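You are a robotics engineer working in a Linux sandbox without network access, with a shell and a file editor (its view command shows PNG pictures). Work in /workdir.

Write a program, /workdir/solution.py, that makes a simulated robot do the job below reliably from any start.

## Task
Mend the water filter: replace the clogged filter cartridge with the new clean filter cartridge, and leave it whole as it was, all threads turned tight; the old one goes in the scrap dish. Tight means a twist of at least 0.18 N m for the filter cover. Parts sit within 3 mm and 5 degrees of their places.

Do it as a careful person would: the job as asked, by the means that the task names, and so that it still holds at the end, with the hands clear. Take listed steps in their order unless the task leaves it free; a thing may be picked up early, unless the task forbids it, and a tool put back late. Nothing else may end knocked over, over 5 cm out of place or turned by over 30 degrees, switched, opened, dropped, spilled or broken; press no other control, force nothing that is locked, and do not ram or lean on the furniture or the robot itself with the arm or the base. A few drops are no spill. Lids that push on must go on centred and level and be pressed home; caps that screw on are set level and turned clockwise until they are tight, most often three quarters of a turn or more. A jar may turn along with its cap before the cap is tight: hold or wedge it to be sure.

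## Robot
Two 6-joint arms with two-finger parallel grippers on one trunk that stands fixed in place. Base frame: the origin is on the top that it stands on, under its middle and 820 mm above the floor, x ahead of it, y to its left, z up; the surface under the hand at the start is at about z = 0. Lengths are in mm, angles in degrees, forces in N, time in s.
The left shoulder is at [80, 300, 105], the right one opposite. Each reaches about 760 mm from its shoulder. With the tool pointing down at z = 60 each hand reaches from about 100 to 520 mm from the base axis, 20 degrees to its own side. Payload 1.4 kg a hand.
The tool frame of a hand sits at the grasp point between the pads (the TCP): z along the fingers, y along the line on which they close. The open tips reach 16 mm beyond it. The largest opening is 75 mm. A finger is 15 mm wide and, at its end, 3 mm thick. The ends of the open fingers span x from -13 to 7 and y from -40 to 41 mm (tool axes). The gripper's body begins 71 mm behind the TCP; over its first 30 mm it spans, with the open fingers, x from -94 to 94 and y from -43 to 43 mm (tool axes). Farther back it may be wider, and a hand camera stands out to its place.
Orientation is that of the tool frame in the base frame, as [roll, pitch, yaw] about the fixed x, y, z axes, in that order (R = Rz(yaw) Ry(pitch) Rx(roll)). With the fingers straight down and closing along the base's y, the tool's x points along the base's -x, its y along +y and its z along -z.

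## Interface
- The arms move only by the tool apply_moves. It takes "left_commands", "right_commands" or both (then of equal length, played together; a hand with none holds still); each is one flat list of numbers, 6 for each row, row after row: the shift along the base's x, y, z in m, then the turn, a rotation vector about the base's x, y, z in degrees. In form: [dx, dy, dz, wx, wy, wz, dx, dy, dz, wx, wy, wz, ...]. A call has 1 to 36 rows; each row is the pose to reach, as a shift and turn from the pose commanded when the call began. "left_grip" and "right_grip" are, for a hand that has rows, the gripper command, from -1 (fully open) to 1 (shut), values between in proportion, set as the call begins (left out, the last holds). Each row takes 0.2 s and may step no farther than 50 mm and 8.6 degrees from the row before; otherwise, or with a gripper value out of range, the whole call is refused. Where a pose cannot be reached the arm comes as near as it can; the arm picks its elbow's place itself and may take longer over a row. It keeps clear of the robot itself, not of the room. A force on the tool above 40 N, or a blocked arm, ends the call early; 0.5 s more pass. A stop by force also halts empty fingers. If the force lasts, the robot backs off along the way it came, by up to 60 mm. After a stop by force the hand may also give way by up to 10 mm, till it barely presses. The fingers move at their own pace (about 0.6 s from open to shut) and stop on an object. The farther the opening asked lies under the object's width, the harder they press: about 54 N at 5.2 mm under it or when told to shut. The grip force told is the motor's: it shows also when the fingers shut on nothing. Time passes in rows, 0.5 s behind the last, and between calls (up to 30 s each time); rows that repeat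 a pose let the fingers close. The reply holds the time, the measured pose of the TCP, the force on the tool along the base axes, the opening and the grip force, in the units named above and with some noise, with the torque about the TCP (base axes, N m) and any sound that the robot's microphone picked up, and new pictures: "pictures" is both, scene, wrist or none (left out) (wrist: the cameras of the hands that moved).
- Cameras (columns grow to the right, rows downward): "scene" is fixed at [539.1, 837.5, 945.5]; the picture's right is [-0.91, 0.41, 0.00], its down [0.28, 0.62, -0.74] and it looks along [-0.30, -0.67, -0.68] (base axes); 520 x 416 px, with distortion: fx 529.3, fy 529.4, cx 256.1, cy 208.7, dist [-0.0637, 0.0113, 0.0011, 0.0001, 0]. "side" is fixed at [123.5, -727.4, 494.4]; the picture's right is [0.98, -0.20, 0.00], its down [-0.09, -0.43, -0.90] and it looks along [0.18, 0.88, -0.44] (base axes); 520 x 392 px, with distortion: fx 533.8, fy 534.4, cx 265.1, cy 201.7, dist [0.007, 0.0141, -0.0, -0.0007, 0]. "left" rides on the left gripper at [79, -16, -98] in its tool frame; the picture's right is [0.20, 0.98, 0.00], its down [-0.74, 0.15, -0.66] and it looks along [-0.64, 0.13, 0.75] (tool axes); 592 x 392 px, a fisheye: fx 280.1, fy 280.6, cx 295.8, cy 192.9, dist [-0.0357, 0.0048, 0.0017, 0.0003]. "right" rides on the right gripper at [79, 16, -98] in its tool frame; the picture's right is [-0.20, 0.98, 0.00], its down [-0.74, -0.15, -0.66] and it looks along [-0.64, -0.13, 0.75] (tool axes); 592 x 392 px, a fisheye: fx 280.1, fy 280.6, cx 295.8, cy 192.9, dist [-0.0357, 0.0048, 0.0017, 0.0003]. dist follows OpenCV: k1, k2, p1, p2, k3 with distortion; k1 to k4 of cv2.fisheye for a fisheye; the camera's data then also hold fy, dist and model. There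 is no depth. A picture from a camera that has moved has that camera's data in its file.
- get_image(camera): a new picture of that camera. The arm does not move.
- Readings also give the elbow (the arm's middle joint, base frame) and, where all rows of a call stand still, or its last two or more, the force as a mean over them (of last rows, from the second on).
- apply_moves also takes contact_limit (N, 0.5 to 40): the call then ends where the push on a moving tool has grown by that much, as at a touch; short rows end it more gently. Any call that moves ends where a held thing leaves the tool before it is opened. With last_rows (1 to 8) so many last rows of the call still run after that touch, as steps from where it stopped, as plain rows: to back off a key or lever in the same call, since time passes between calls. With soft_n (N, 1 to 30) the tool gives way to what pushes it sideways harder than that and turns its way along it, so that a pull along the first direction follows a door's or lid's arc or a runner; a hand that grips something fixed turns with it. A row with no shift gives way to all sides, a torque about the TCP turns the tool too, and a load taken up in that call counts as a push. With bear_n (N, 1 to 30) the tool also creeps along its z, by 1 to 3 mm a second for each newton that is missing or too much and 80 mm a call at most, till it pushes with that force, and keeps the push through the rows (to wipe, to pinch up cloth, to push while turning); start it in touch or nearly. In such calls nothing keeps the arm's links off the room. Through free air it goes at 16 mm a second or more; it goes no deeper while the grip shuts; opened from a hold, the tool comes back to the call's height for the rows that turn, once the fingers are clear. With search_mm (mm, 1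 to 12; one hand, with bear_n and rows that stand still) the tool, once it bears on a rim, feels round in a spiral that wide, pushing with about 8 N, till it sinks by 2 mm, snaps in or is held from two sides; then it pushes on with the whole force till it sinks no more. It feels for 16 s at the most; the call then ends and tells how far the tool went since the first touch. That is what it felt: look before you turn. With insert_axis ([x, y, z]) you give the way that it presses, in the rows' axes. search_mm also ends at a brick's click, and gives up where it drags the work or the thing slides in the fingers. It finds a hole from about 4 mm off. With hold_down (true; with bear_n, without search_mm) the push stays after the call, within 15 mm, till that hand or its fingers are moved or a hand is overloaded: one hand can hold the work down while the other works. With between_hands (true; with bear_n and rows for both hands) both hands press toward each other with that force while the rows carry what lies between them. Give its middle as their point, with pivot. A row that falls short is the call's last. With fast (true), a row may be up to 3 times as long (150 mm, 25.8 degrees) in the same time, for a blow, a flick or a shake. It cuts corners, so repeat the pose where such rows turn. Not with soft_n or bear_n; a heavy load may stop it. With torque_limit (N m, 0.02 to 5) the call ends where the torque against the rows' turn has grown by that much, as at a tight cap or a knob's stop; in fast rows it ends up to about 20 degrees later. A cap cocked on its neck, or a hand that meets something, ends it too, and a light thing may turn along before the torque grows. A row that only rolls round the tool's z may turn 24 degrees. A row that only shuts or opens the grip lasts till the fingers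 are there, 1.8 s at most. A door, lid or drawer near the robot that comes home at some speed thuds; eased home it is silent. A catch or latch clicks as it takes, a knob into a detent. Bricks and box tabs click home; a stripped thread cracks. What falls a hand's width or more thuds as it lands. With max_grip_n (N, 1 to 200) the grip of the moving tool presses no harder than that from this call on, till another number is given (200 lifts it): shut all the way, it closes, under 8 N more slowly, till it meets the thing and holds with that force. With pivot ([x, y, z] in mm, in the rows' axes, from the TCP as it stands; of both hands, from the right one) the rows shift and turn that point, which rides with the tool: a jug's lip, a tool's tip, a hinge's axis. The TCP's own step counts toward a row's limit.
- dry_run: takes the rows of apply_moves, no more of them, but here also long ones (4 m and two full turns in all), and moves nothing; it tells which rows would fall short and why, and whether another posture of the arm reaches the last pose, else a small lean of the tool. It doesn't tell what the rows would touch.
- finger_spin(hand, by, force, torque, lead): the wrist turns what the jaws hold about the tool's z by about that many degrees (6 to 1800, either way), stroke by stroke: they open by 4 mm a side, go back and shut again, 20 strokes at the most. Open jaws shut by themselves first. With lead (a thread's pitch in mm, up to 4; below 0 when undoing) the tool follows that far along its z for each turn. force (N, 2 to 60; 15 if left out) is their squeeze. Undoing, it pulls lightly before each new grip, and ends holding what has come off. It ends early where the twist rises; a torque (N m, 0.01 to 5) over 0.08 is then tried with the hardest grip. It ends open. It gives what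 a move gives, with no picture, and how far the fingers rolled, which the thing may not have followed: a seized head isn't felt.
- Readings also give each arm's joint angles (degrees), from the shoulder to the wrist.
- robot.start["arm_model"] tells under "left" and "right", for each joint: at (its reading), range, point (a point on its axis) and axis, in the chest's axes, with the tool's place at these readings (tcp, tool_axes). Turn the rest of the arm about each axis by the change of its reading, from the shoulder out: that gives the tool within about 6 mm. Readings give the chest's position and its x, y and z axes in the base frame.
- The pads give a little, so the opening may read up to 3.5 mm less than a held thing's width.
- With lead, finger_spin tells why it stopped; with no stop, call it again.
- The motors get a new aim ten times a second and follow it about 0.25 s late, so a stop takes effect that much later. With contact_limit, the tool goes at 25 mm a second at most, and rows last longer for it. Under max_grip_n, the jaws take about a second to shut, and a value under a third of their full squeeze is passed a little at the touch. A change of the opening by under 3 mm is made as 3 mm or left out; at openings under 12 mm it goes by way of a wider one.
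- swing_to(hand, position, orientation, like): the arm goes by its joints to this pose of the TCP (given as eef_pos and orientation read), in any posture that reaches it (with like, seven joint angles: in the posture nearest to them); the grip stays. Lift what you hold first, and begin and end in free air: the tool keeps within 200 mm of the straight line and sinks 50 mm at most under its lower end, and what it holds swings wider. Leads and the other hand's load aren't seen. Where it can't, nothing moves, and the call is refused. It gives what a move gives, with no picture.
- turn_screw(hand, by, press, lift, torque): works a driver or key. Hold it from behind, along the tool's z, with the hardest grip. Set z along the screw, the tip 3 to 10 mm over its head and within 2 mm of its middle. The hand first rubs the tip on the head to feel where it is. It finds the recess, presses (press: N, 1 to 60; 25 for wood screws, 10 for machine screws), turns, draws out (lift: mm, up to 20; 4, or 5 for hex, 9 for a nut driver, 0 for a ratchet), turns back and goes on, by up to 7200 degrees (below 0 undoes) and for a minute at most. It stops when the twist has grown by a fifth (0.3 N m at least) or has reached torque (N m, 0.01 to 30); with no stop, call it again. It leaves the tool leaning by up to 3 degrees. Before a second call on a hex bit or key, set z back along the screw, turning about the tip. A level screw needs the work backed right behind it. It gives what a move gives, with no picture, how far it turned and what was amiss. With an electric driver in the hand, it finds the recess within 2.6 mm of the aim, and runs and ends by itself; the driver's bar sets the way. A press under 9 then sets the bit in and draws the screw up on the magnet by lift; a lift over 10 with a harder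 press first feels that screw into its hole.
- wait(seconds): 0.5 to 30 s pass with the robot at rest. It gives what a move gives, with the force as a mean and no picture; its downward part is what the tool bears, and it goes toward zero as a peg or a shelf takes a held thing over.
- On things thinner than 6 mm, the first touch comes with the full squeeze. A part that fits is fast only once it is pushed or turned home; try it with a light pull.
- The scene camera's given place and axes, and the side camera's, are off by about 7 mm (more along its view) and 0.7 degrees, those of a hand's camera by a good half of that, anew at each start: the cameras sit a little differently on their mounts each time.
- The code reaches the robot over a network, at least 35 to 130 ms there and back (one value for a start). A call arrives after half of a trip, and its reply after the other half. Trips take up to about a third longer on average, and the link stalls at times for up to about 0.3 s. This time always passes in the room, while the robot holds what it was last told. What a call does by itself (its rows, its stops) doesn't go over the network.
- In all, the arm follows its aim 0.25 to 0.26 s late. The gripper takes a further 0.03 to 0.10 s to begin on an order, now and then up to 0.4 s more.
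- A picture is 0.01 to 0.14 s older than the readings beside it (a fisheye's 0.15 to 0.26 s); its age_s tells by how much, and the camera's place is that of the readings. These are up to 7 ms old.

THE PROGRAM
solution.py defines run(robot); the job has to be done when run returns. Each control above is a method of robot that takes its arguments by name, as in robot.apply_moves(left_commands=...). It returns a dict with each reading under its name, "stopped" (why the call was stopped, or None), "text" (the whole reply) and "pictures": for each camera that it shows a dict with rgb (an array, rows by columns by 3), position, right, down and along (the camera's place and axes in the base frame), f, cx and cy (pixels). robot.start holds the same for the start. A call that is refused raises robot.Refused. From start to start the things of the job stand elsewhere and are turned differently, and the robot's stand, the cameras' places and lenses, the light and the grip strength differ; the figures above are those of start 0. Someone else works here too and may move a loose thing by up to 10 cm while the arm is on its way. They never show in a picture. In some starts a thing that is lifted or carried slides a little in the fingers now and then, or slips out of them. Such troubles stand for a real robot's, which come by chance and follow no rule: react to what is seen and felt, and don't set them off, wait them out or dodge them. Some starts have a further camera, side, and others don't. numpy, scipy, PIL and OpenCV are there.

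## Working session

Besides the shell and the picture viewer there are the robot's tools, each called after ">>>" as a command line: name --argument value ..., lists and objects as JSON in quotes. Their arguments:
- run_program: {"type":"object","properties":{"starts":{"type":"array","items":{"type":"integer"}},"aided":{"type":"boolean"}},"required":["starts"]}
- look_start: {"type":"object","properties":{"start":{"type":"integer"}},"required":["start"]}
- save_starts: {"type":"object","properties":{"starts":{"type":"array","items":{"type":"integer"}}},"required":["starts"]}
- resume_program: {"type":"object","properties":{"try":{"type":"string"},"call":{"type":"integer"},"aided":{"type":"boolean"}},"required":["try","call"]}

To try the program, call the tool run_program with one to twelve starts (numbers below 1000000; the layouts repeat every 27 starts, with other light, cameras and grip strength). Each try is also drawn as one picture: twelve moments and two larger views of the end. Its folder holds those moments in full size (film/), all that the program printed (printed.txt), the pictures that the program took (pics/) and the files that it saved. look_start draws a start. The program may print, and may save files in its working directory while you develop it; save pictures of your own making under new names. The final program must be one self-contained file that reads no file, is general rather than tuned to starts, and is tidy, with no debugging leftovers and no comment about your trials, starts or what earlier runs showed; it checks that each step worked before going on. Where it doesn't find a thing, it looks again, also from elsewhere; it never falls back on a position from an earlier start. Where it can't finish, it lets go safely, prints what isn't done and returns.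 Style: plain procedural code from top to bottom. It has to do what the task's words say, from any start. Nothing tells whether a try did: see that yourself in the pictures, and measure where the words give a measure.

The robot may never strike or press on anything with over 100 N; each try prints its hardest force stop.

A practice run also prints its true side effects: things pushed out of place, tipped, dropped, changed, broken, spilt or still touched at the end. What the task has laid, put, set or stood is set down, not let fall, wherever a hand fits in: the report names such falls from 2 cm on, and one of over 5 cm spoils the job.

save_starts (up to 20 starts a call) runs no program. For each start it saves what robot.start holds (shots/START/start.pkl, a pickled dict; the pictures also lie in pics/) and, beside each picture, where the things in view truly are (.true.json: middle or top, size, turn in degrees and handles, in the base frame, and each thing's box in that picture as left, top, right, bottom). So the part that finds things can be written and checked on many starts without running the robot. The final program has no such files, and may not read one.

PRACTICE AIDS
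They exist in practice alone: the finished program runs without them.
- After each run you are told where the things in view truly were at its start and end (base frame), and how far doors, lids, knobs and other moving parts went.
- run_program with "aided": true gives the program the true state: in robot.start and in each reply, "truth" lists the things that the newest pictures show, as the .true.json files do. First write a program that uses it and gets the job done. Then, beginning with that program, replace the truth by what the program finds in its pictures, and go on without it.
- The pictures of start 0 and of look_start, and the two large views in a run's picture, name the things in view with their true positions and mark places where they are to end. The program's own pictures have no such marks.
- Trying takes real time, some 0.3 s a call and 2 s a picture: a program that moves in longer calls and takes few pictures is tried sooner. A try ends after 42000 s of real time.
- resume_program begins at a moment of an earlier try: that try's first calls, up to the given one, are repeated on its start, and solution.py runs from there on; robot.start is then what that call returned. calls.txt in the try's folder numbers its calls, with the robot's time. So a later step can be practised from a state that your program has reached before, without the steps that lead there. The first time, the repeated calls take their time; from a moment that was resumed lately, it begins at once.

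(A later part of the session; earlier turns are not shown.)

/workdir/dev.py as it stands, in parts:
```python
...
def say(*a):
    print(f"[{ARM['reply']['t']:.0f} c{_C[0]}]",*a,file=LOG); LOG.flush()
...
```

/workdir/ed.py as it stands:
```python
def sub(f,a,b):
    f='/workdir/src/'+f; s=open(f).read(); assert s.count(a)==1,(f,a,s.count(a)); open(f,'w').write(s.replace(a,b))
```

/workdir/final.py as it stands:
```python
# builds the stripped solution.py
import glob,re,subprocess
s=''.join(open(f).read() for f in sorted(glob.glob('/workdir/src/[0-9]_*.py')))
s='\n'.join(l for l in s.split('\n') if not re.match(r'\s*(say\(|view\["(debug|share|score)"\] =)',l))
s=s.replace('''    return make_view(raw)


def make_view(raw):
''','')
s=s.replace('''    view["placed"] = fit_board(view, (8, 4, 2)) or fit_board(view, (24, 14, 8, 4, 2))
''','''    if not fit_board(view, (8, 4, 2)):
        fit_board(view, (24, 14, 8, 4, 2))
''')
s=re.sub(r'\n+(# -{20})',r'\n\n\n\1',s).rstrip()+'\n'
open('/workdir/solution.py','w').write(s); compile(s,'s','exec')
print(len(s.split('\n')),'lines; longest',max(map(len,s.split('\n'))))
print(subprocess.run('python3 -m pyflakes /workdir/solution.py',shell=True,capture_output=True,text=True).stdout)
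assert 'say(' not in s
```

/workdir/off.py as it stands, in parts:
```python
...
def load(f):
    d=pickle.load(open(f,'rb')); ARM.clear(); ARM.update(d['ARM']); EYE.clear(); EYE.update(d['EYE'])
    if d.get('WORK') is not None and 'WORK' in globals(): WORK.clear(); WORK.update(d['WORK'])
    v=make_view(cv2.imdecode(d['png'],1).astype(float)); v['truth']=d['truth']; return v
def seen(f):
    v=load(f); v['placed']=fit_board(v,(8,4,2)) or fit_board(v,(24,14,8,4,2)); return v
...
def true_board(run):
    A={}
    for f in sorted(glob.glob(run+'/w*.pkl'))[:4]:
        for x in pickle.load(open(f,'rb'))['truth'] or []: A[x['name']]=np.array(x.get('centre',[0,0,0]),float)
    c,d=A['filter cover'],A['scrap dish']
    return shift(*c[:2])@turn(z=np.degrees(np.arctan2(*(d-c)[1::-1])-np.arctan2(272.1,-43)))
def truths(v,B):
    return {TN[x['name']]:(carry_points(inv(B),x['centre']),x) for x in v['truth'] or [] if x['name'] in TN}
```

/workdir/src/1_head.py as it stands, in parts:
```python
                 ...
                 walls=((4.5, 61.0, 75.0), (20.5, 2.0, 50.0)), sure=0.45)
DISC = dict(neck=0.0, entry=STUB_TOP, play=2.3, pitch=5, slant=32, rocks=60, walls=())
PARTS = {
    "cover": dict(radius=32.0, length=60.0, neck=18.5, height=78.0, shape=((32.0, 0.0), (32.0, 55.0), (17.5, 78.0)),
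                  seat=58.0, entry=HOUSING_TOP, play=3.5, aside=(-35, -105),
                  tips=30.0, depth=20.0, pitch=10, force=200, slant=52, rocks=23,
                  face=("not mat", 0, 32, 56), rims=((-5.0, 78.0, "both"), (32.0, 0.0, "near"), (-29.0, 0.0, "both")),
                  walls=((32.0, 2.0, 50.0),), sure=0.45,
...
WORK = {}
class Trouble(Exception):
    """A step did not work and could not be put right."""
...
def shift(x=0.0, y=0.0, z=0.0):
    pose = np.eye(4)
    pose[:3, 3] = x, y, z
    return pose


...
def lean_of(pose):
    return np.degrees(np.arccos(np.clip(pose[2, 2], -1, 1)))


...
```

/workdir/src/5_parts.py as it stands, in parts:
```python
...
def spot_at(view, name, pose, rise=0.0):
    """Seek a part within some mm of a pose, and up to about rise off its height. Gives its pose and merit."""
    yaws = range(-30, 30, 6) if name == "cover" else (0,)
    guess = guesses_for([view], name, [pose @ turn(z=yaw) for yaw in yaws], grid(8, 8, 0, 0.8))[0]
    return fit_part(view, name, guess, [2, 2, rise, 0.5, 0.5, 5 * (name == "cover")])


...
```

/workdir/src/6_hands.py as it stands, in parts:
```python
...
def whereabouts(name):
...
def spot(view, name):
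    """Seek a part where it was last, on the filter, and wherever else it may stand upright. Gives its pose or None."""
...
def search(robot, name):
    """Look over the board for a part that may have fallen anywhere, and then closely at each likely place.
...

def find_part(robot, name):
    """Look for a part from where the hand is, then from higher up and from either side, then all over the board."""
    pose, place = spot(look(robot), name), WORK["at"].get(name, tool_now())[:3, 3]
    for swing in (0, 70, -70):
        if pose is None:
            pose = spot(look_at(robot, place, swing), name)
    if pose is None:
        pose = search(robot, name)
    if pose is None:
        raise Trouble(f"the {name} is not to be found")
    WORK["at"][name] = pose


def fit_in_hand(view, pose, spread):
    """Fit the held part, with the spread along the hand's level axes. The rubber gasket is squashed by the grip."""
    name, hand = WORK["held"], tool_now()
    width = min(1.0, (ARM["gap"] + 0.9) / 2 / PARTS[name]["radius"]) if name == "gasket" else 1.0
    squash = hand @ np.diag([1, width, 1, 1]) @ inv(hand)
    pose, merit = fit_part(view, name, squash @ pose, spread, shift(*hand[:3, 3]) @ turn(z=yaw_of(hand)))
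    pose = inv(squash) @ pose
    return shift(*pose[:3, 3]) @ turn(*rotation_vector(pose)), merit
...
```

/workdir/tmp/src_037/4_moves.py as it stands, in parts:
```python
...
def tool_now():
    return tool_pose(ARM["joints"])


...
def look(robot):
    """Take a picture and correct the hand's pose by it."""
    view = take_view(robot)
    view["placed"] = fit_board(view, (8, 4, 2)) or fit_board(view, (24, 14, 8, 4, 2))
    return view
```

```bash
cd /workdir && cat > t47.py <<'EOF'
# all verdicts on the gasket near the axis: which look gave it, where it was fitted, and the true tilt
import re,glob,sys
for d in sorted(sum([glob.glob(f'runs/{r}_start*') for r in sys.argv[1:]],[])):
    try: L=open(d+'/log.txt').read().split('\n')
    except: continue
    views=[];spots=[]
    for l in L:
        if 'release' in l or 'gripped' in l: views=[];spots=[]
        if ' view ' in l: views.append(l)
        if 'spot gasket' in l: spots.append(l.split('->')[1])
        if 'MOVED gasket' in l:
            m=re.search(r'MOVED gasket (\w+) \[(.*?)\] (\d+)',l); p=[float(x) for x in m.group(2).split()]
            if p[2]>80:
                t=re.search(r'gasket:\[.*?\]t\S+',views[-1]) if views else None
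                print(d[5:],l.split(']')[0][1:],m.group(1),p,'lean',m.group(3),'looks',len(views),'view',views[-1].split()[3],t.group(0) if t else None)
EOF
python3 t47.py 045 036 035 034 | awk '{print}' | cut -c1-150
```

```text
034_start2703 673 c445 astray [-1.22, -1.06, 102.63] lean 0 looks 1 view 76 gasket:[299, -51, 104]t17
034_start2703 828 c565 filter [-0.41, -1.56, 99.84] lean 0 looks 1 view 93 gasket:[301, -51, 102]t0
034_start2704 622 c418 filter [-0.97, 0.46, 99.66] lean 0 looks 1 view 70 gasket:[302, -19, 102]t0
034_start2712 556 c371 filter [-1.49, -0.14, 100.2] lean 0 looks 1 view 64 gasket:[239, -51, 102]t0
034_start2714 602 c415 filter [-1.34, -0.97, 100.23] lean 0 looks 1 view 68 gasket:[297, -64, 102]t0
034_start2715 586 c397 filter [-1.05, -0.18, 100.13] lean 0 looks 1 view 67 gasket:[314, -39, 102]t0
034_start2716 602 c384 filter [-0.11, -0.1, 99.24] lean 0 looks 1 view 66 gasket:[306, -94, 102]t0
034_start2717 617 c424 filter [0.11, 0.27, 99.91] lean 0 looks 1 view 71 gasket:[307, -94, 102]t0
034_start2718 562 c380 filter [-0.62, 0.75, 100.15] lean 0 looks 1 view 66 gasket:[304, -95, 102]t0
034_start2719 574 c388 filter [-1.18, -1.7, 99.99] lean 0 looks 1 view 67 gasket:[291, -91, 102]t0
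034_start2720 611 c399 filter [-0.99, -0.06, 99.74] lean 0 looks 1 view 69 gasket:[309, -69, 102]t0
034_start2721 629 c409 filter [0.55, 0.02, 100.19] lean 0 looks 1 view 67 gasket:[303, -127, 102]t0
035_start2713 608 c42 filter [0.91, -0.64, 100.07] lean 0 looks 1 view 5 gasket:[303, -43, 102]t0
035_start2713 734 c144 filter [-1.36, -1.44, 100.1] lean 0 looks 1 view 20 gasket:[301, -44, 102]t0
035_start2713 1127 c399 filter [1.68, 1.25, 98.19] lean 0 looks 1 view 67 gasket:[303, -42, 102]t180
035_start2713 1310 c529 filter [2.28, -0.58, 98.71] lean 0 looks 1 view 93 gasket:[304, -44, 102]t180
035_start2713 1434 c628 filter [1.49, -0.3, 99.77] lean 0 looks 1 view 107 gasket:[303, -43, 102]t180
035_start2713 1535 c713 filter [-0.61, 0.09, 100.04] lean 0 looks 1 view 121 gasket:[301, -43, 102]t180
035_start2713 1699 c836 filter [0.76, 0.3, 100.11] lean 0 looks 1 view 142 gasket:[302, -43, 102]t180
035_start2713 1800 c918 filter [0.02, -1.04, 99.96] lean 0 looks 1 view 155 gasket:[302, -44, 102]t180
035_start2713 1888 c992 astray [-3.44, -3.9, 102.33] lean 0 looks 1 view 168 gasket:[298, -47, 105]t141
035_start2713 2017 c1095 filter [-0.41, -0.61, 99.87] lean 0 looks 1 view 183 gasket:[301, -44, 102]t180
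035_start2713 2103 c1170 filter [-0.81, -1.28, 99.84] lean 0 looks 1 view 197 gasket:[301, -44, 102]t180
045_start3012 669 c444 filter [-1.36, -1.31, 99.82] lean 0 looks 1 view 72 gasket:[313, -40, 102]t0
045_start3012 775 c532 filter [-1.01, -1.29, 100.06] lean 0 looks 1 view 86 gasket:[314, -40, 102]t0
045_start3012 914 c645 filter [0.51, -1.22, 99.91] lean 0 looks 1 view 105 gasket:[315, -40, 102]t0
045_start3012 1007 c718 astray [-5.86, 1.27, 99.74] lean 0 looks 4 view 118 gasket:[308, -38, 104]t46
045_start3012 1187 c855 filter [0.15, -0.83, 99.6] lean 0 looks 1 view 135 gasket:[315, -39, 102]t0
045_start3012 1396 c1007 filter [-0.62, -1.17, 99.68] lean 0 looks 1 view 165 gasket:[314, -40, 102]t0
045_start3013 576 c384 filter [-1.45, -0.98, 99.95] lean 0 looks 1 view 65 gasket:[305, -95, 102]t0
045_start3013 660 c457 filter [-0.1, 0.63, 99.86] lean 0 looks 1 view 78 gasket:[307, -93, 102]t0
045_start3013 744 c529 filter [-0.76, -0.78, 100.04] lean 0 looks 1 view 91 gasket:[306, -95, 102]t0
045_start3013 827 c601 filter [-1.29, -0.76, 99.73] lean 0 looks 1 view 103 gasket:[305, -95, 102]t0
045_start3013 968 c719 filter [-1.71, -0.73, 99.7] lean 0 looks 1 view 120 gasket:[305, -95, 102]t0
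045_start3014 636 c428 filter [-1.57, -1.11, 100.38] lean 0 looks 1 view 69 gasket:[306, -95, 102]t0
045_start3014 732 c509 filter [-1.73, -0.84, 100.45] lean 0 looks 1 view 82 gasket:[306, -95, 102]t0
045_start3014 880 c620 astray [-3.05, 5.87, 100.91] lean 90 looks 13 view 106 gasket:[299, -89, 105]t90
045_start3014 1109 c788 filter [-0.44, -0.78, 100.2] lean 0 looks 1 view 127 gasket:[307, -95, 102]t0
045_start3014 1208 c872 filter [-1.22, -0.97, 99.88] lean 0 looks 1 view 141 gasket:[306, -95, 102]t0
045_start3014 1431 c1039 filter [-0.35, -0.93, 99.87] lean 0 looks 1 view 172 gasket:[306, -95, 102]t0
045_start3015 622 c423 filter [-1.61, -1.11, 100.37] lean 0 looks 1 view 68 gasket:[303, -97, 102]t0
045_start3015 705 c495 filter [-1.69, -1.86, 100.36] lean 0 looks 1 view 80 gasket:[303, -97, 102]t0
045_start3015 799 c576 filter [-1.84, -1.07, 100.48] lean 0 looks 1 view 93 gasket:[303, -96, 102]t0
045_start3015 907 c667 filter [-0.86, -1.82, 100.03] lean 0 looks 1 view 107 gasket:[303, -97, 102]t0
045_start3015 1088 c815 filter [-1.54, -1.43, 100.43] lean 0 looks 1 view 128 gasket:[303, -97, 102]t0
045_start3016 656 c454 filter [-1.67, -0.83, 99.67] lean 0 looks 1 view 75 gasket:[291, -91, 102]t0
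045_start3016 752 c536 filter [-1.82, -0.56, 99.82] lean 0 looks 1 view 88 gasket:[290, -90, 102]t0
045_start3016 834 c608 filter [-1.88, -0.7, 99.81] lean 0 looks 1 view 101 gasket:[290, -90, 102]t0
045_start3016 917 c679 filter [-1.68, -1.24, 99.99] lean 0 looks 1 view 113 gasket:[291, -91, 102]t0
045_start3016 1127 c834 filter [-2.02, -0.63, 100.03] lean 0 looks 1 view 143 gasket:[290, -90, 102]t0
045_start3017 619 c413 filter [-0.9, -0.75, 100.09] lean 0 looks 1 view 67 gasket:[309, -70, 102]t0
045_start3017 712 c491 filter [-2.06, -0.97, 100.46] lean 0 looks 1 view 79 gasket:[308, -70, 102]t0
045_start3017 817 c578 filter [-1.8, -0.83, 100.01] lean 0 looks 1 view 92 gasket:[308, -70, 102]t0
045_start3017 945 c680 filter [-1.56, -1.01, 99.79] lean 0 looks 1 view 105 gasket:[308, -70, 102]t0
045_start3017 1207 c886 filter [-0.33, 0.12, 99.69] lean 0 looks 1 view 136 gasket:[310, -69, 102]t0
045_start3018 626 c419 filter [-1.09, -1.39, 99.91] lean 0 looks 1 view 68 gasket:[301, -129, 102]t0
045_start3018 730 c504 filter [-0.84, -0.23, 100.08] lean 0 looks 1 view 80 gasket:[301, -127, 102]t0
045_start3018 822 c582 filter [-1.26, 0.06, 99.35] lean 0 looks 1 view 94 gasket:[301, -127, 102]t0
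045_start3018 921 c665 filter [-1.09, -0.5, 99.78] lean 0 looks 1 view 107 gasket:[301, -128, 102]t0
045_start3018 1155 c830 filter [0.24, -0.24, 100.17] lean 0 looks 1 view 137 gasket:[303, -128, 102]t0
045_start3019 568 c382 filter [-1.42, -0.88, 99.97] lean 0 looks 1 view 65 gasket:[305, -41, 102]t0
045_start3019 666 c465 filter [-1.25, -0.47, 99.94] lean 0 looks 1 view 78 gasket:[305, -40, 102]t0
045_start3019 762 c548 filter [-1.22, -0.34, 100.22] lean 0 looks 1 view 92 gasket:[305, -40, 102]t0
045_start3019 841 c618 filter [-0.63, -0.44, 99.99] lean 0 looks 1 view 105 gasket:[305, -40, 102]t0
045_start3019 1161 c842 filter [-0.49, 0.05, 99.68] lean 0 looks 1 view 140 gasket:[305, -40, 102]t0
045_start3020 597 c399 astray [-1.13, -1.48, 102.5] lean 0 looks 1 view 68 gasket:[306, -24, 104]t17
045_start3020 717 c497 filter [-0.52, -1.26, 99.66] lean 0 looks 1 view 82 gasket:[307, -24, 102]t0
045_start3020 795 c565 filter [-1.36, -1.45, 99.91] lean 0 looks 1 view 94 gasket:[306, -24, 102]t0
045_start3020 877 c636 filter [-1.06, -0.8, 100.12] lean 0 looks 1 view 107 gasket:[306, -23, 102]t0
045_start3020 967 c711 filter [-1.67, -0.54, 100.05] lean 0 looks 1 view 119 gasket:[306, -23, 102]t0
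045_start3020 1223 c893 filter [0.41, -0.39, 100.17] lean 0 looks 1 view 151 gasket:[308, -22, 102]t0
045_start3021 604 c392 filter [-0.96, -1.31, 99.72] lean 0 looks 1 view 64 gasket:[292, -84, 102]t0
045_start3021 694 c466 filter [-0.93, -1.52, 99.6] lean 0 looks 1 view 76 gasket:[291, -84, 102]t0
045_start3021 786 c542 filter [-0.73, -2.16, 99.9] lean 0 looks 1 view 90 gasket:[292, -85, 102]t0
045_start3021 883 c621 filter [-0.84, -1.77, 100.05] lean 0 looks 1 view 103 gasket:[292, -85, 102]t0
045_start3021 1079 c773 filter [-3.34, 0.16, 99.0] lean 0 looks 3 view 123 gasket:[289, -86, 105]t147
```

```bash
cd /workdir && cat > t48.py <<'EOF'
# for each part put into the filter: how many looks the verdict took, and the merit of the first look
import re,glob,sys,collections
from off import *
C=collections.defaultdict(list)
for d in sorted(sum([glob.glob(f'runs/{r}_start*') for r in sys.argv[1:]],[])):
    try: L=open(d+'/log.txt').read().split('\n')
    except: continue
    views=[]
    for l in L:
        if ' release ' in l or ' gripped ' in l: views=[]
        if ' view ' in l: views.append(l)
        m=re.search(r'MOVED ([a-z ]+?) filter \[(.*?)\] (\d+)',l)
        if m and views:
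            name=m.group(1); n=int(views[0].split()[3]); f=f'{d}/w{n:03d}.pkl'
            if not os.path.exists(f): continue
            try:
                v=seen(f); p,me=spot_at(v,name,shift(z=PARTS[name]['seat']),2.0)
            except Exception as e: print('x',e); continue
            C[name].append((me,len(views),np.hypot(*p[:2,3]),p[2,3]-PARTS[name]['seat']))
            if len(views)>1 or me<0.08: print(d[5:],name,'view',n,'looks',len(views),round(me,2),p[:3,3].round(1),v['debug'])
for k,a in C.items():
    a=np.array(a); print(k,len(a),'merit',np.percentile(a[:,0],[0,3,10,50]).round(2),'r',np.percentile(a[:,2],[50,90,100]).round(1),'dz',np.percentile(a[:,3],[0,50,100]).round(1))
EOF
python3 t48.py 045 036 034 033 032 031 2>&1 | tail -30
```

```text
045_start3021 gasket view 121 looks 3 -0.06 [ -1.2  -2.2 101.6] (np.float64(0.49056603773584906), np.float64(0.9907692307692308))
new cartridge 33 merit [0.34 0.35 0.37 0.4 ] r [1.4 1.7 2. ] dz [0.3 0.9 1.5]
strainer 33 merit [0.26 0.27 0.29 0.32] r [1.3 1.7 2. ] dz [-0.3  0.1  0.7]
gasket 73 merit [-0.06  0.16  0.25  0.39] r [1.5 2.1 3.9] dz [-0.1  0.9  3. ]
cover 31 merit [0.16 0.18 0.19 0.26] r [0.6 0.9 1.4] dz [1.1 1.5 2.5]
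old cartridge 3 merit [0.19 0.2  0.2  0.23] r [2.5 2.9 3. ] dz [0.6 0.9 1. ]
```

```bash
cd /workdir && python3 - <<'EOF'
from ed import sub
sub('6_hands.py','''    """Look for a part from where the hand is, then from higher up and from either side, then all over the board."""
    pose, place = spot(look(robot), name), WORK["at"].get(name, tool_now())[:3, 3]
    for swing in (0, 70, -70):
''','''    """Look for a part from where the hand is, then from higher up and from either side, then all over the board.

    Tells whether it showed at the first look."""
    pose, place = spot(look(robot), name), WORK["at"].get(name, tool_now())[:3, 3]
    at_once = pose is not None
    for swing in (0, 70, -70):
''')
sub('6_hands.py','''        raise Trouble(f"the {name} is not to be found")
    WORK["at"][name] = pose
''','''        raise Trouble(f"the {name} is not to be found")
    WORK["at"][name] = pose
    return at_once


def seen_in_place(robot, name, goal):
    """With the hand just over a part, see whether it is at its goal. Only so close a look shows that it is seated."""
    at_once = find_part(robot, name)
    say("MOVED", name, whereabouts(name), WORK["at"][name][:3, 3], round(lean_of(WORK["at"][name])), at_once)
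    return whereabouts(name) == goal and (at_once or goal != "filter")
''')
sub('6_hands.py','''        find_part(robot, name)
        say("MOVED", name, whereabouts(name), WORK["at"][name][:3, 3], round(lean_of(WORK["at"][name])))
        if whereabouts(name) == goal and not slipped:
''','''        if seen_in_place(robot, name, goal) and not slipped:
''')
sub('6_hands.py','''    find_part(robot, name)
    say("NOTE confirm", name, whereabouts(name))
    if whereabouts(name) != goal:
''','''    say("NOTE confirm", name)
    if not seen_in_place(robot, name, goal):
''')
sub('1_head.py','play=2.3','play=2.0')
EOF
cat > t49.py <<'EOF'
# each setting of the gasket into the filter: gaps, heights, outcome
import re,glob,sys
for d in sorted(sum([glob.glob(f'runs/{r}_start*') for r in sys.argv[1:]],[])):
    try: L=open(d+'/log.txt').read().split('\n')
    except: continue
    cur=None
    for l in L:
        if ' gripped gasket' in l: cur=dict(g=l.split('gasket')[1].split()[0],ih=re.search(r'gasket \S+ \[(.*?)\]',l).group(1),sunk=[],gaps=[],miss=None)
        if cur is None: continue
        if ' view ' in l: cur['gaps'].append(l.split('gap')[1].split()[0]); cur['v']=l
        if ' miss ' in l: cur['miss']=re.search(r'miss \[(.*?)\]',l).group(1)
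        if ' sunk to' in l: cur['sunk'].append(' '.join(f'{float(x):.1f}' for x in re.search(r'to \[(.*?)\]',l).group(1).split())+' F'+l.split('] [')[-1][:-1].replace(' ','')+' g'+cur['gaps'][-1])
        if ' release ' in l: cur['rel']=' '.join(f'{float(x):.1f}' for x in re.search(r'release \[(.*?)\]',l).group(1).split())
        if 'MOVED gasket' in l:
            if cur['sunk']:
                t=re.search(r'gasket:\[.*?\](t\S+)',cur['v'])
                print(d[14:],l.split(']')[0].split()[1],cur['g'],' | '.join(cur['sunk']),'rel',cur.get('rel'),l.split()[4],t.group(1) if t else None)
            cur=None
EOF
python3 t49.py 045 | cut -c1-210
```

```text
3012 c444 21.8 -1.5 -0.9 98.4 F-2.7,-3.7,1.0 g21.8 rel -1.5 -0.9 98.4 filter t0
3012 c532 22.1 -1.1 -0.9 98.5 F-2.6,-2.0,1.6 g22.1 rel -1.1 -0.9 98.5 filter t0
3012 c645 22.1 -0.8 -0.6 102.7 F-0.9,-2.0,3.6 g22.1 | -2.2 0.5 103.9 F-1.5,-1.8,4.4 g23.8 | -0.2 -1.1 99.1 F-1.6,-1.9,0.9 g23.8 rel -0.2 -1.1 99.1 filter t0
3012 c855 22.4 -1.9 -0.9 100.8 F-1.6,-2.3,2.4 g22.4 rel -1.9 -0.9 100.8 filter t0
3012 c1007 22.1 -0.7 -1.6 98.3 F-1.0,-1.7,0.9 g22.1 rel -0.7 -1.6 98.3 filter t0
3013 c384 22.2 -1.2 -0.5 98.4 F-0.4,-0.2,2.7 g22.2 rel -1.2 -0.5 98.4 filter t0
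3013 c457 22.2 -1.3 -0.6 98.6 F-1.6,-1.3,2.0 g22.2 rel -1.3 -0.6 98.6 filter t0
3013 c529 22.6 -0.6 -0.3 98.2 F-1.4,-0.7,2.5 g22.6 rel -0.6 -0.3 98.2 filter t0
3013 c601 22.6 -1.5 -1.1 98.6 F-2.1,-1.8,1.6 g22.6 rel -1.5 -1.1 98.6 filter t0
3013 c719 22.2 -1.8 -0.4 97.8 F-1.5,-1.8,3.2 g22.2 rel -1.8 -0.4 97.8 filter t0
3014 c428 22.5 -1.5 -0.3 98.8 F-3.4,-1.6,2.0 g22.5 rel -1.5 -0.3 98.8 filter t0
3014 c509 22.1 -0.6 -0.3 98.5 F-3.4,-1.4,1.7 g22.1 rel -0.6 -0.3 98.5 filter t0
3014 c620 22.5 -0.5 -1.6 97.4 F-2.1,-3.0,1.4 g22.5 rel -0.5 -1.6 97.4 astray t90
3014 c788 22.2 -0.9 -0.2 102.7 F-2.1,-1.6,4.6 g22.2 | -0.6 -0.9 99.3 F-2.4,-1.2,4.1 g23.8 rel -0.6 -0.9 99.3 filter t0
3014 c872 22.5 -1.4 -0.3 97.8 F-2.5,-1.4,0.9 g22.5 rel -1.4 -0.3 97.8 filter t0
3014 c1039 22.4 -0.9 -0.3 98.1 F-1.3,-0.7,2.0 g22.4 rel -0.9 -0.3 98.1 filter t0
3015 c423 22.7 -1.1 -0.2 98.4 F-2.1,-2.1,1.8 g22.7 rel -1.1 -0.2 98.4 filter t0
3015 c495 22.7 -2.1 -1.1 98.2 F-1.5,-2.2,1.1 g22.7 rel -2.1 -1.1 98.2 filter t0
3015 c576 21.9 -1.5 -0.5 99.0 F-2.6,-2.0,1.2 g21.9 rel -1.5 -0.5 99.0 filter t0
3015 c667 22.6 -0.6 -1.6 98.5 F-1.9,-0.8,2.6 g22.6 rel -0.6 -1.6 98.5 filter t0
3015 c815 22.7 -1.1 -0.7 98.5 F-2.7,-1.4,-0.1 g22.7 rel -1.1 -0.7 98.5 filter t0
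3016 c454 22.1 -2.0 -0.7 98.0 F-1.5,-0.9,2.6 g22.1 rel -2.0 -0.7 98.0 filter t0
3016 c536 22.1 -1.3 -0.6 98.6 F-1.5,-2.0,1.2 g22.1 rel -1.3 -0.6 98.6 filter t0
3016 c608 22.1 -1.9 -0.3 98.9 F-1.5,-0.7,3.1 g21.3 rel -1.9 -0.3 98.9 filter t0
3016 c679 22.2 -1.5 -1.6 98.4 F-1.4,-1.7,4.1 g22.2 rel -1.5 -1.6 98.4 filter t0
3016 c834 22.4 -1.9 -0.1 97.7 F-1.7,-1.8,5.2 g22.4 rel -1.9 -0.1 97.7 filter t0
3017 c413 22.2 -0.3 -0.4 98.4 F-0.5,-0.6,1.1 g22.2 rel -0.3 -0.4 98.4 filter t0
3017 c491 22.8 -2.2 -0.1 98.8 F-1.7,-1.3,1.9 g22.8 rel -2.2 -0.1 98.8 filter t0
3017 c578 22.5 -1.9 -0.2 98.7 F-0.4,0.7,4.7 g22.5 rel -1.9 -0.2 98.7 filter t0
3017 c680 22.8 -0.6 -0.6 98.2 F-2.3,-2.2,1.1 g22.8 rel -0.6 -0.6 98.2 filter t0
3017 c886 22.8 -0.4 0.1 98.9 F-2.2,-0.9,1.7 g22.8 rel -0.4 0.1 98.9 filter t0
3018 c419 22.6 -1.9 -0.2 98.5 F-1.2,0.0,0.7 g22.6 rel -1.9 -0.2 98.5 filter t0
3018 c504 22.2 -1.2 -0.8 97.7 F-1.4,-1.1,1.9 g22.2 rel -1.2 -0.8 97.7 filter t0
3018 c582 22.2 -2.0 -1.1 98.5 F-1.5,-1.1,4.5 g22.2 rel -2.0 -1.1 98.5 filter t0
3018 c665 21.4 -0.7 -0.1 98.9 F-1.2,-1.0,1.8 g21.4 rel -0.7 -0.1 98.9 filter t0
3018 c830 22.6 -1.3 -0.7 98.1 F-1.6,-1.4,3.2 g22.6 rel -1.3 -0.7 98.1 filter t0
3019 c382 22.4 -1.0 -0.2 98.7 F-1.7,-1.1,0.5 g22.4 rel -1.0 -0.2 98.7 filter t0
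3019 c465 22.0 -0.8 -0.8 98.6 F-0.9,-1.5,4.0 g22.0 rel -0.8 -0.8 98.6 filter t0
3019 c548 22.0 -0.6 0.1 99.1 F-1.3,-0.6,5.9 g22.0 rel -0.6 0.1 99.1 filter t0
3019 c618 22.0 -0.3 -0.2 99.1 F-1.9,-1.7,2.4 g22.0 rel -0.3 -0.2 99.1 filter t0
3019 c842 22.0 -0.8 0.5 98.8 F-1.3,-0.6,4.5 g22.0 rel -0.8 0.5 98.8 filter t0
3020 c399 22.4 -1.5 -1.7 100.1 F-1.9,-1.9,2.2 g22.4 rel -1.5 -1.7 100.1 astray t17
3020 c497 22.4 -0.3 -1.4 98.0 F-1.4,-1.9,3.6 g22.4 rel -0.3 -1.4 98.0 filter t0
3020 c565 22.1 -1.4 -1.6 97.8 F-3.2,-3.4,0.0 g22.1 rel -1.4 -1.6 97.8 filter t0
3020 c636 22.1 -0.9 -0.5 98.6 F-2.5,-3.4,1.8 g22.1 rel -0.9 -0.5 98.6 filter t0
3020 c711 22.1 -1.4 -0.9 98.1 F-2.8,-4.6,0.3 g22.1 rel -1.4 -0.9 98.1 filter t0
3020 c893 21.4 -1.0 -0.9 97.9 F-2.4,-2.6,2.3 g21.4 rel -1.0 -0.9 97.9 filter t0
3021 c392 22.3 -2.0 -0.7 98.8 F-1.2,-1.4,1.3 g22.3 rel -2.0 -0.7 98.8 filter t0
3021 c466 22.3 -1.3 -1.2 97.8 F-1.6,-1.5,4.1 g22.3 rel -1.3 -1.2 97.8 filter t0
3021 c542 22.3 -1.1 -2.1 98.8 F-2.3,-1.6,4.8 g22.3 rel -1.1 -2.1 98.8 filter t0
3021 c621 22.3 -1.3 -0.7 98.6 F-2.7,-2.7,2.9 g22.3 rel -1.3 -0.7 98.6 filter t0
3021 c773 22.1 -1.4 -1.8 102.2 F-2.0,-1.5,4.4 g22.1 rel 0.2 -1.2 102.0 filter t147
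```

```bash
cd /workdir && cat > t50.py <<'EOF'
# true offset of the seated gasket / held gasket from the true cartridge axis, board frame
import re,glob,sys
from off import *
R=[]
for d in sorted(sum([glob.glob(f'runs/{r}_start*') for r in sys.argv[1:]],[])):
    try: L=open(d+'/log.txt').read().split('\n'); B=true_board(d)
    except Exception as e: continue
    cart=None; last=None; held=None; held_name=None
    for l in L:
        if ' view ' in l: last=int(l.split()[3])
        if ' gripped ' in l: held_name=l.split()[3]; held=None
        def T():
            dd=pickle.load(open(f'{d}/w{last:03d}.pkl','rb')); return truths(dd,B),dd
        if 'MOVED new cartridge filter' in l or 'MOVED strainer filter' in l:
            t,dd=T()
            if 'new cartridge' in t: cart=t['new cartridge'][0]; raw=t['new cartridge'][1]
        if ' sunk to' in l and held_name=='gasket' and held is None:
            t,dd=T(); held=t.get('gasket',[None])[0]
            if 'new cartridge' in t: cart=t['new cartridge'][0]
            est=dd['WORK']['at']['new cartridge'][:2,3]
            z=float(re.search(r'to \[(.*?)\]',l).group(1).split()[2])
        if 'MOVED gasket' in l and held is not None:
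            t,dd=T()
            g=t['gasket'][0] if 'gasket' in t else np.full(3,np.nan)
            R.append(np.r_[cart[:2],est,(held-cart)[:2],(g-cart)[:2]]); print(d[14:],R[-1].round(1),z,t['gasket'][1].get('tilt') if 'gasket' in t else None); held=None
R=np.array(R); print(np.nanmedian(R,0),np.nanstd(R,0)); print(raw)
EOF
python3 t50.py 045 034 | tail -70
```

```text
2703 [-1.  -1.  -1.1 -1.6 -1.  -1.  -1.  -1. ] 100.81 17
2703 [-1.  -1.  -1.1 -1.6 -0.  -1.   1.  -1. ] 98.6 0
2704 [-1.1 -0.9 -0.9 -1.  -0.9  1.1  0.1  2. ] 97.97 0
2712 [-1.  -1.  -1.4 -1.5  0.   0.  -0.   1. ] 97.73 0
2713 [ -1.   -1.   -0.8  -1.2  -0.   -1.   73.6 241.9] 97.31 180
2713 [ -0.   -1.   -0.8  -1.2  -1.   -3.    7.8 -77.1] 100.59 0
2714 [-1.1 -0.9 -0.6 -0.7 -0.1 -1.   0.   0. ] 97.69 0
2715 [ 0.  -0.  -1.1 -0.8 -1.   0.1  0.   0. ] 97.75 0
2716 [-0.9 -1.1 -1.2 -1.1  0.9  1.1  0.9  1.1] 99.97 0
2717 [-0.9 -1.1 -0.7 -1.1  0.1 -1.   0.9  2.1] 98.32 0
2718 [-1.  -0.1 -1.1 -0.3 -0.9 -1.1  0.9  1.1] 97.62 0
2719 [-1.  -1.  -1.  -1.2  0.   0.   0.   0. ] 98.5 0
2720 [-1.  -1.  -0.9 -1.  -1.   0.   0.   1. ] 98.8 0
2721 [-1.  -0.1 -1.2 -0.4 -1.  -0.1  1.9  1.2] 98.45 0
3012 [ 0.  -0.  -0.9 -1.  -1.  -0.9 -1.  -0.9] 98.44 0
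3012 [ 0.  -0.  -0.9 -1.  -0.1 -1.  -0.1 -1. ] 98.49 0
3012 [ 1.  -0.1 -0.9 -1.  -2.  -0.9 -0.1 -1. ] 102.74 0
3012 [ 0.9 -1.  -0.9 -1.  -3.   0.2  0.1  1. ] 100.76 0
3012 [ 0.  -0.  -0.9 -1.  -0.1 -1.  -0.1 -1. ] 98.33 0
3013 [ 0.1 -1.  -1.3 -0.6 -1.  -0.1 -1.  -0.1] 98.44 0
3013 [-0.9 -1.1 -1.3 -0.6 -1.  -0.1  1.8  2.2] 98.57 0
3013 [ 1.   0.1 -1.3 -0.6 -2.  -0.2 -0.9 -1.1] 98.25 0
3013 [ 0.   0.  -1.3 -0.6 -0.9 -1.1 -0.9 -1.1] 98.63 0
3013 [ 0.1 -1.  -1.3 -0.6 -2.  -0.2 -1.  -0.1] 97.84 0
3014 [-1.  -0.1 -0.7 -0.9 -1.  -0.1  0.   0. ] 98.85 0
3014 [-1.  -0.1 -0.7 -0.9  0.   0.   0.   0. ] 98.46 0
3014 [-1.  -0.1 -0.7 -0.9  0.1 -1.  -7.4  5.5] 97.42 90
3014 [ 0.1 -1.  -0.7 -0.9 -1.1  0.9 -0.1  1. ] 102.69 0
3014 [ 0.   0.  -0.7 -0.9 -2.  -0.1 -1.  -0.1] 97.84 0
3014 [ 0.1 -1.  -0.7 -0.9 -2.1  0.9 -1.1  0.9] 98.13 0
3015 [-0.9 -1.1 -0.7 -1.2  0.   0.   0.   0. ] 98.39 0
3015 [-0.9 -1.1 -0.7 -1.2  0.   0.   0.   0. ] 98.23 0
3015 [-0.9 -1.1 -0.7 -1.2  0.   0.  -0.1  1. ] 99.05 0
3015 [-0.9 -1.1 -0.7 -1.2  0.1 -1.   0.   0. ] 98.55 0
3015 [-0.9 -1.1 -0.7 -1.2  0.   0.   0.   0. ] 98.46 0
3016 [-1.  -0.  -1.4 -0.7 -1.  -1.   0.  -1. ] 98.05 0
3016 [-1.  -0.  -1.4 -0.7 -1.  -0.  -1.  -0. ] 98.61 0
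3016 [-1.  -0.  -1.4 -0.7 -1.  -0.  -1.  -0. ] 98.91 0
3016 [-1.  -0.  -1.4 -0.7 -1.  -1.   0.  -1. ] 98.36 0
3016 [-1.  -0.  -1.4 -0.7 -1.  -0.  -1.  -0. ] 97.74 0
3017 [-1.   0.  -0.6 -0.6 -0.  -1.  -0.  -1. ] 98.44 0
3017 [-1.   0.  -0.6 -0.6 -1.   0.  -1.  -1. ] 98.84 0
3017 [-1.   0.  -0.6 -0.6 -1.  -1.  -1.  -1. ] 98.67 0
3017 [-1.   0.  -0.6 -0.6 -1.  -1.  -1.  -1. ] 98.21 0
3017 [ 0.   1.  -0.6 -0.6 -1.  -1.  -0.  -1. ] 98.87 0
3018 [-1.  -0.1 -1.6 -0.5 -0.9 -1.1  0.1 -1. ] 98.49 0
3018 [-0.9 -1.1 -1.6 -0.5 -1.1  0.9 -0.2  2. ] 97.72 0
3018 [-1.1  0.9 -1.6 -0.5 -0.9 -1.1  0.   0. ] 98.52 0
3018 [-1.  -0.1 -1.6 -0.5  0.   0.   0.   0. ] 98.92 0
3018 [-1.  -0.1 -1.6 -0.5 -1.  -0.1  2.   0.2] 98.09 0
3019 [-1.1 -0.9 -0.8 -0.3  0.   0.   0.   0. ] 98.72 0
3019 [-1.   0.1 -0.8 -0.3 -1.   0.1  0.   0. ] 98.6 0
3019 [-1.1 -0.9 -0.8 -0.3  0.2  2.   0.1  1. ] 99.06 0
3019 [-1.1 -0.9 -0.8 -0.3  0.1  1.   0.1  1. ] 99.09 0
3019 [-1.1 -0.9 -0.8 -0.3  0.1  1.   0.1  1. ] 98.85 0
3020 [-1.1 -0.9 -0.8 -1.1 -0.1 -1.  -0.1 -1. ] 100.07 17
3020 [-1.1 -0.9 -0.8 -1.1  0.9 -1.1  0.9 -1.1] 97.95 0
3020 [-1.1 -0.9 -0.8 -1.1 -0.1 -1.  -0.1 -1. ] 97.8 0
3020 [-1.1 -0.9 -0.8 -1.1  0.1  1.   0.   0. ] 98.61 0
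3020 [-0.1 -1.  -0.8 -1.1 -1.   0.1 -1.   0.1] 98.13 0
3020 [-1.1 -0.9 -0.8 -1.1  0.9 -1.1  2.1  0.8] 97.89 0
3021 [-0.9 -1.1 -0.9 -1.5 -1.9 -1.2  0.   0. ] 98.77 0
3021 [-0.9 -1.1 -0.9 -1.5 -0.9 -1.1 -1.  -0.1] 97.8 0
3021 [-0.9 -1.1 -0.9 -1.5  0.1 -1.   0.1 -1. ] 98.75 0
3021 [-0.9 -1.1 -0.9 -1.5  0.   0.   0.1 -1. ] 98.63 0
3021 [-0.9 -1.1 -0.9 -1.5 -1.8 -2.2 -2.8 -2.3] 102.17 147
[-0.99 -0.91 -0.88 -0.95 -0.89 -0.12  0.    0.  ] [ 0.55  0.55  0.31  0.35  0.78  0.83  9.14 31.17]
{'name': 'clean filter cartridge', 'centre': [292.0, -84.0, 68.0], 'size': [42.0, 42.0, 76.0], 'yaw': -74.0, 'tilt': 0, 'foot_top_z': [30.0, 106.0]}
```

```bash
cd /workdir && python3 final.py && python3 lint.py; cp solution.py tmp/solution_046.py; rm -rf tmp/src_046; cp -r src tmp/src_046
```

```text
1475 lines; longest 120

unused top {'run'}
```

>>> run_program --starts '[3022,3023,3024,3025,3026,3027,3028,3029,3030,3031,3032,3033]'

```text
start 3022: the program ran to its end; ended at 855 s after 536 calls; force stops 0; side effects: none; picture: runs/046_start3022/film.png
truly, at the start (base frame, mm): clean filter cartridge middle [342.0, -173.0, 50.0], turned -91.0 degrees; filter cover middle [293.0, -64.0, 88.0], turned -91.0 degrees; filter scrap top [253.0, 208.0, 16.0], turned -91.0 degrees; roller heater switch middle [446.0, 281.0, 28.0], turned to -0.0 degrees (shut 0.0, open 50.0); roller heater lid middle [517.0, 355.0, 102.0], turned to -0.0 degrees (shut 0.0, open 95.0); hair dryer switch middle [346.0, 405.0, 48.0], turned to -0.0 degrees (shut 0.0, open 50.0); curling wand cord middle [526.0, -306.0, 49.0]; rechargeable cell middle [366.0, -389.0, 8.0], turned -71.0 degrees; hair dryer middle [328.0, 372.0, 36.0], turned -91.0 degrees; roller heater middle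 [518.0, 355.0, 35.0], turned -91.0 degrees; wax heat dial middle [418.0, 131.0, 40.0], turned to 0.0 degrees (shut 0.0, open 140.0); toothbrush charger middle [537.0, -260.0, 17.0], turned -91.0 degrees; curling wand switch middle [260.0, -387.0, 44.0], turned to -0.0 degrees (shut 0.0, open 50.0); battery charger middle [503.0, -400.0, 14.0], turned -91.0 degrees; hot roller middle [354.0, 462.0, 30.0], turned 89.0 degrees; scrap dish middle [253.0, 208.0, 22.0], turned -91.0 degrees
truly, at the end (base frame, mm): clean filter cartridge middle [293.0, -65.0, 68.0], turned -74.0 degrees; filter cover middle [293.0, -65.0, 88.0], turned 83.0 degrees; clogged filter cartridge middle [255.0, 209.0, 54.0], turned -50.0 degrees; filter scrap top [253.0, 208.0, 16.0], turned -91.0 degrees; hair dryer switch middle [346.0, 405.0, 48.0], turned to -0.0 degrees (shut 0.0, open 50.0); hair dryer middle [328.0, 372.0, 36.0], turned -91.0 degrees; hot roller middle [354.0, 462.0, 30.0], turned 89.0 degrees; curling wand switch middle [260.0, -387.0, 44.0], turned to -0.0 degrees (shut 0.0, open 50.0); roller heater lid middle [517.0, 355.0, 102.0], turned to -0.0 degrees (shut 0.0, open 95.0); roller heater switch middle [446.0, 281.0, 28.0], turned to -0.0 degrees (shut 0.0, open 50.0); rechargeable cell middle [366.0, -389.0, 8.0], turned -71.0 degrees; water filter housing middle [293.0, -65.0, 38.0], turned -94.0 degrees; curling wand middle [264.0, -487.0, 18.0], turned -91.0 degrees; cleaner start button middle [428.0, 551.0, 25.0], slid to -0.0 (shut 0.0, open 3.0); scrap dish middle [253.0, 208.0, 22.0], turned -91.0 degrees; roller heater middle [518.0, 355.0, 35.0], turned -91.0 degrees
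truly, parts that move: roller heater switch turns from 0 (shut) to 50 (open) degrees: -0 at the start, -0 to -0 on the way, -0 at the end; roller heater lid turns from 0 (shut) to 95 (open) degrees: -0 at the start, -0 to -0 on the way, -0 at the end; hair dryer switch turns from 0 (shut) to 50 (open) degrees: -0 at the start, -0 to -0 on the way, -0 at the end; wax heat dial turns from 0 (shut) to 140 (open) degrees: 0 at the start, 0 to 0 on the way, 0 at the end; curling wand switch turns from 0 (shut) to 50 (open) degrees: -0 at the start, -0 to -0 on the way, -0 at the end; nail lamp button slides from 0 (shut) to 3 (open) mm: -0 at the start, -0 to -0 on the way, -0 at the end; cleaner start button slides from 0 (shut) to 3 (open) mm: -0 at the start, -0 to -0 on the way, -0 at the end; ultrasonic cleaner lid turns from 0 (shut) to 100 (open) degrees: -0 at the start, -0 to -0 on the way, -0 at the end
Done: the new cartridge is in, the cover is tight, and the old cartridge is in the dish.

start 3023: the program ran to its end; ended at 853 s after 540 calls; force stops 0; side effects: none; picture: runs/046_start3023/film.png
truly, at the start (base frame, mm): clean filter cartridge middle [356.0, -179.0, 50.0], turned -95.0 degrees; filter cover middle [315.0, -67.0, 88.0], turned -95.0 degrees; filter scrap top [295.0, 208.0, 16.0], turned -95.0 degrees; hair dryer switch middle [403.0, 398.0, 48.0], turned to -0.0 degrees (shut 0.0, open 50.0); hair dryer middle [383.0, 366.0, 36.0], turned -95.0 degrees; roller heater switch middle [494.0, 266.0, 28.0], turned to -0.0 degrees (shut 0.0, open 50.0); curling wand cord middle [529.0, -325.0, 49.0]; rechargeable cell middle [363.0, -396.0, 8.0], turned -75.0 degrees; scrap dish middle [295.0, 208.0, 22.0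], turned -95.0 degrees; roller heater lid middle [570.0, 335.0, 102.0], turned to -0.0 degrees (shut 0.0, open 95.0); sprung minus contact middle [486.0, -415.0, 24.0], slid to -0.0 (shut 0.0, open 4.0); toothbrush charger middle [543.0, -280.0, 17.0], turned -95.0 degrees; hot roller middle [415.0, 454.0, 30.0], turned 85.0 degrees; curling wand switch middle [258.0, -386.0, 44.0], turned to -0.0 degrees (shut 0.0, open 50.0); battery charger middle [499.0, -417.0, 14.0], turned -95.0 degrees; wax heat dial middle [454.0, 119.0, 40.0], turned to 0.0 degrees (shut 0.0, open 140.0)
truly, at the end (base frame, mm): clean filter cartridge middle [316.0, -67.0, 68.0], turned -78.0 degrees; filter cover middle [315.0, -67.0, 88.0], turned 45.0 degrees; clogged filter cartridge middle [295.0, 210.0, 54.0], turned -59.0 degrees; filter scrap top [295.0, 208.0, 16.0], turned -95.0 degrees; hair dryer middle [383.0, 366.0, 36.0], turned -95.0 degrees; hair dryer switch middle [403.0, 398.0, 48.0], turned to -0.0 degrees (shut 0.0, open 50.0); curling wand switch middle [258.0, -386.0, 44.0], turned to -0.0 degrees (shut 0.0, open 50.0); hot roller middle [415.0, 454.0, 30.0], turned 85.0 degrees; curling wand middle [254.0, -486.0, 18.0], turned -95.0 degrees; rechargeable cell middle [363.0, -396.0, 8.0], turned -75.0 degrees; scrap dish middle [295.0, 208.0, 22.0], turned -95.0 degrees; roller heater switch middle [494.0, 266.0, 28.0], turned to -0.0 degrees (shut 0.0, open 50.0); roller heater lid middle [570.0, 335.0, 102.0], turned to -0.0 degrees (shut 0.0, open 95.0); water filter housing middle [315.0, -67.0, 38.0], turned -98.0 degrees; cleaner start button middle [496.0, 537.0, 25.0], slid to -0.0 (shut 0.0, open 3.0); lavender oil bottle pump middle [355.0, -580.0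, 157.0], slid to -0.0 (shut 0.0, open 14.0)
truly, parts that move: hair dryer switch turns from 0 (shut) to 50 (open) degrees: -0 at the start, -0 to -0 on the way, -0 at the end; roller heater switch turns from 0 (shut) to 50 (open) degrees: -0 at the start, -0 to -0 on the way, -0 at the end; roller heater lid turns from 0 (shut) to 95 (open) degrees: -0 at the start, -0 to -0 on the way, -0 at the end; sprung minus contact slides from 0 (shut) to 4 (open) mm: -0 at the start, -0 to -0 on the way, -0 at the end; curling wand switch turns from 0 (shut) to 50 (open) degrees: -0 at the start, -0 to -0 on the way, -0 at the end; wax heat dial turns from 0 (shut) to 140 (open) degrees: 0 at the start, 0 to 0 on the way, 0 at the end; cleaner start button slides from 0 (shut) to 3 (open) mm: -0 at the start, -0 to -0 on the way, -0 at the end; nail lamp button slides from 0 (shut) to 3 (open) mm: -0 at the start, -0 to -0 on the way, -0 at the end
Done: the new cartridge is in, the cover is tight, and the old cartridge is in the dish.

start 3024: the program ran to its end; ended at 863 s after 535 calls; force stops 0; side effects: none; picture: runs/046_start3024/film.png
truly, at the start (base frame, mm): clean filter cartridge middle [344.0, -200.0, 50.0], turned -95.0 degrees; filter cover middle [303.0, -89.0, 88.0], turned -95.0 degrees; filter scrap top [284.0, 186.0, 16.0], turned -95.0 degrees; hair dryer switch middle [391.0, 376.0, 48.0], turned to -0.0 degrees (shut 0.0, open 50.0); hair dryer middle [371.0, 344.0, 36.0], turned -95.0 degrees; roller heater switch middle [482.0, 244.0, 28.0], turned to -0.0 degrees (shut 0.0, open 50.0); curling wand cord middle [517.0, -347.0, 49.0]; roller heater lid middle [558.0, 313.0, 102.0], turned to -0.0 degrees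 (shut 0.0, open 95.0); hot roller middle [404.0, 432.0, 30.0], turned 85.0 degrees; toothbrush charger middle [531.0, -302.0, 17.0], turned -95.0 degrees; rechargeable cell middle [351.0, -418.0, 8.0], turned -75.0 degrees; scrap dish middle [284.0, 186.0, 22.0], turned -95.0 degrees; roller heater middle [559.0, 313.0, 35.0], turned -95.0 degrees; sprung minus contact middle [474.0, -438.0, 24.0], slid to -0.0 (shut 0.0, open 4.0); battery charger middle [487.0, -439.0, 14.0], turned -95.0 degrees; curling wand switch middle [246.0, -408.0, 44.0], turned to -0.0 degrees (shut 0.0, open 50.0)
truly, at the end (base frame, mm): clean filter cartridge middle [304.0, -89.0, 68.0], turned -75.0 degrees; filter cover middle [303.0, -89.0, 88.0], turned 71.0 degrees; clogged filter cartridge middle [284.0, 186.0, 54.0], turned -58.0 degrees; filter scrap top [284.0, 186.0, 16.0], turned -95.0 degrees; hair dryer middle [371.0, 344.0, 36.0], turned -95.0 degrees; hair dryer switch middle [391.0, 376.0, 48.0], turned to -0.0 degrees (shut 0.0, open 50.0); hot roller middle [404.0, 432.0, 30.0], turned 85.0 degrees; curling wand switch middle [246.0, -408.0, 44.0], turned to -0.0 degrees (shut 0.0, open 50.0); water filter housing middle [303.0, -89.0, 38.0], turned -98.0 degrees; rechargeable cell middle [351.0, -418.0, 8.0], turned -75.0 degrees; curling wand middle [242.0, -508.0, 18.0], turned -95.0 degrees; cleaner start button middle [485.0, 515.0, 25.0], slid to -0.0 (shut 0.0, open 3.0); roller heater lid middle [558.0, 313.0, 102.0], turned to -0.0 degrees (shut 0.0, open 95.0); scrap dish middle [284.0, 186.0, 22.0], turned -95.0 degrees; roller heater switch middle [482.0, 244.0, 28.0], turned to -0.0 degrees (shut 0.0, open 50.0); roller heater middle [559.0, 313.0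, 35.0], turned -95.0 degrees
truly, parts that move: hair dryer switch turns from 0 (shut) to 50 (open) degrees: -0 at the start, -0 to -0 on the way, -0 at the end; roller heater switch turns from 0 (shut) to 50 (open) degrees: -0 at the start, -0 to -0 on the way, -0 at the end; roller heater lid turns from 0 (shut) to 95 (open) degrees: -0 at the start, -0 to -0 on the way, -0 at the end; sprung minus contact slides from 0 (shut) to 4 (open) mm: -0 at the start, -0 to -0 on the way, -0 at the end; curling wand switch turns from 0 (shut) to 50 (open) degrees: -0 at the start, -0 to -0 on the way, -0 at the end; cleaner start button slides from 0 (shut) to 3 (open) mm: -0 at the start, -0 to -0 on the way, -0 at the end; nail lamp button slides from 0 (shut) to 3 (open) mm: -0 at the start, -0 to -0 on the way, -0 at the end; wax heat dial turns from 0 (shut) to 140 (open) degrees: 0 at the start, 0 to 0 on the way, 0 at the end
Done: the new cartridge is in, the cover is tight, and the old cartridge is in the dish.

start 3025: the program ran to its end; ended at 850 s after 533 calls; force stops 0; side effects: none; picture: runs/046_start3025/film.png
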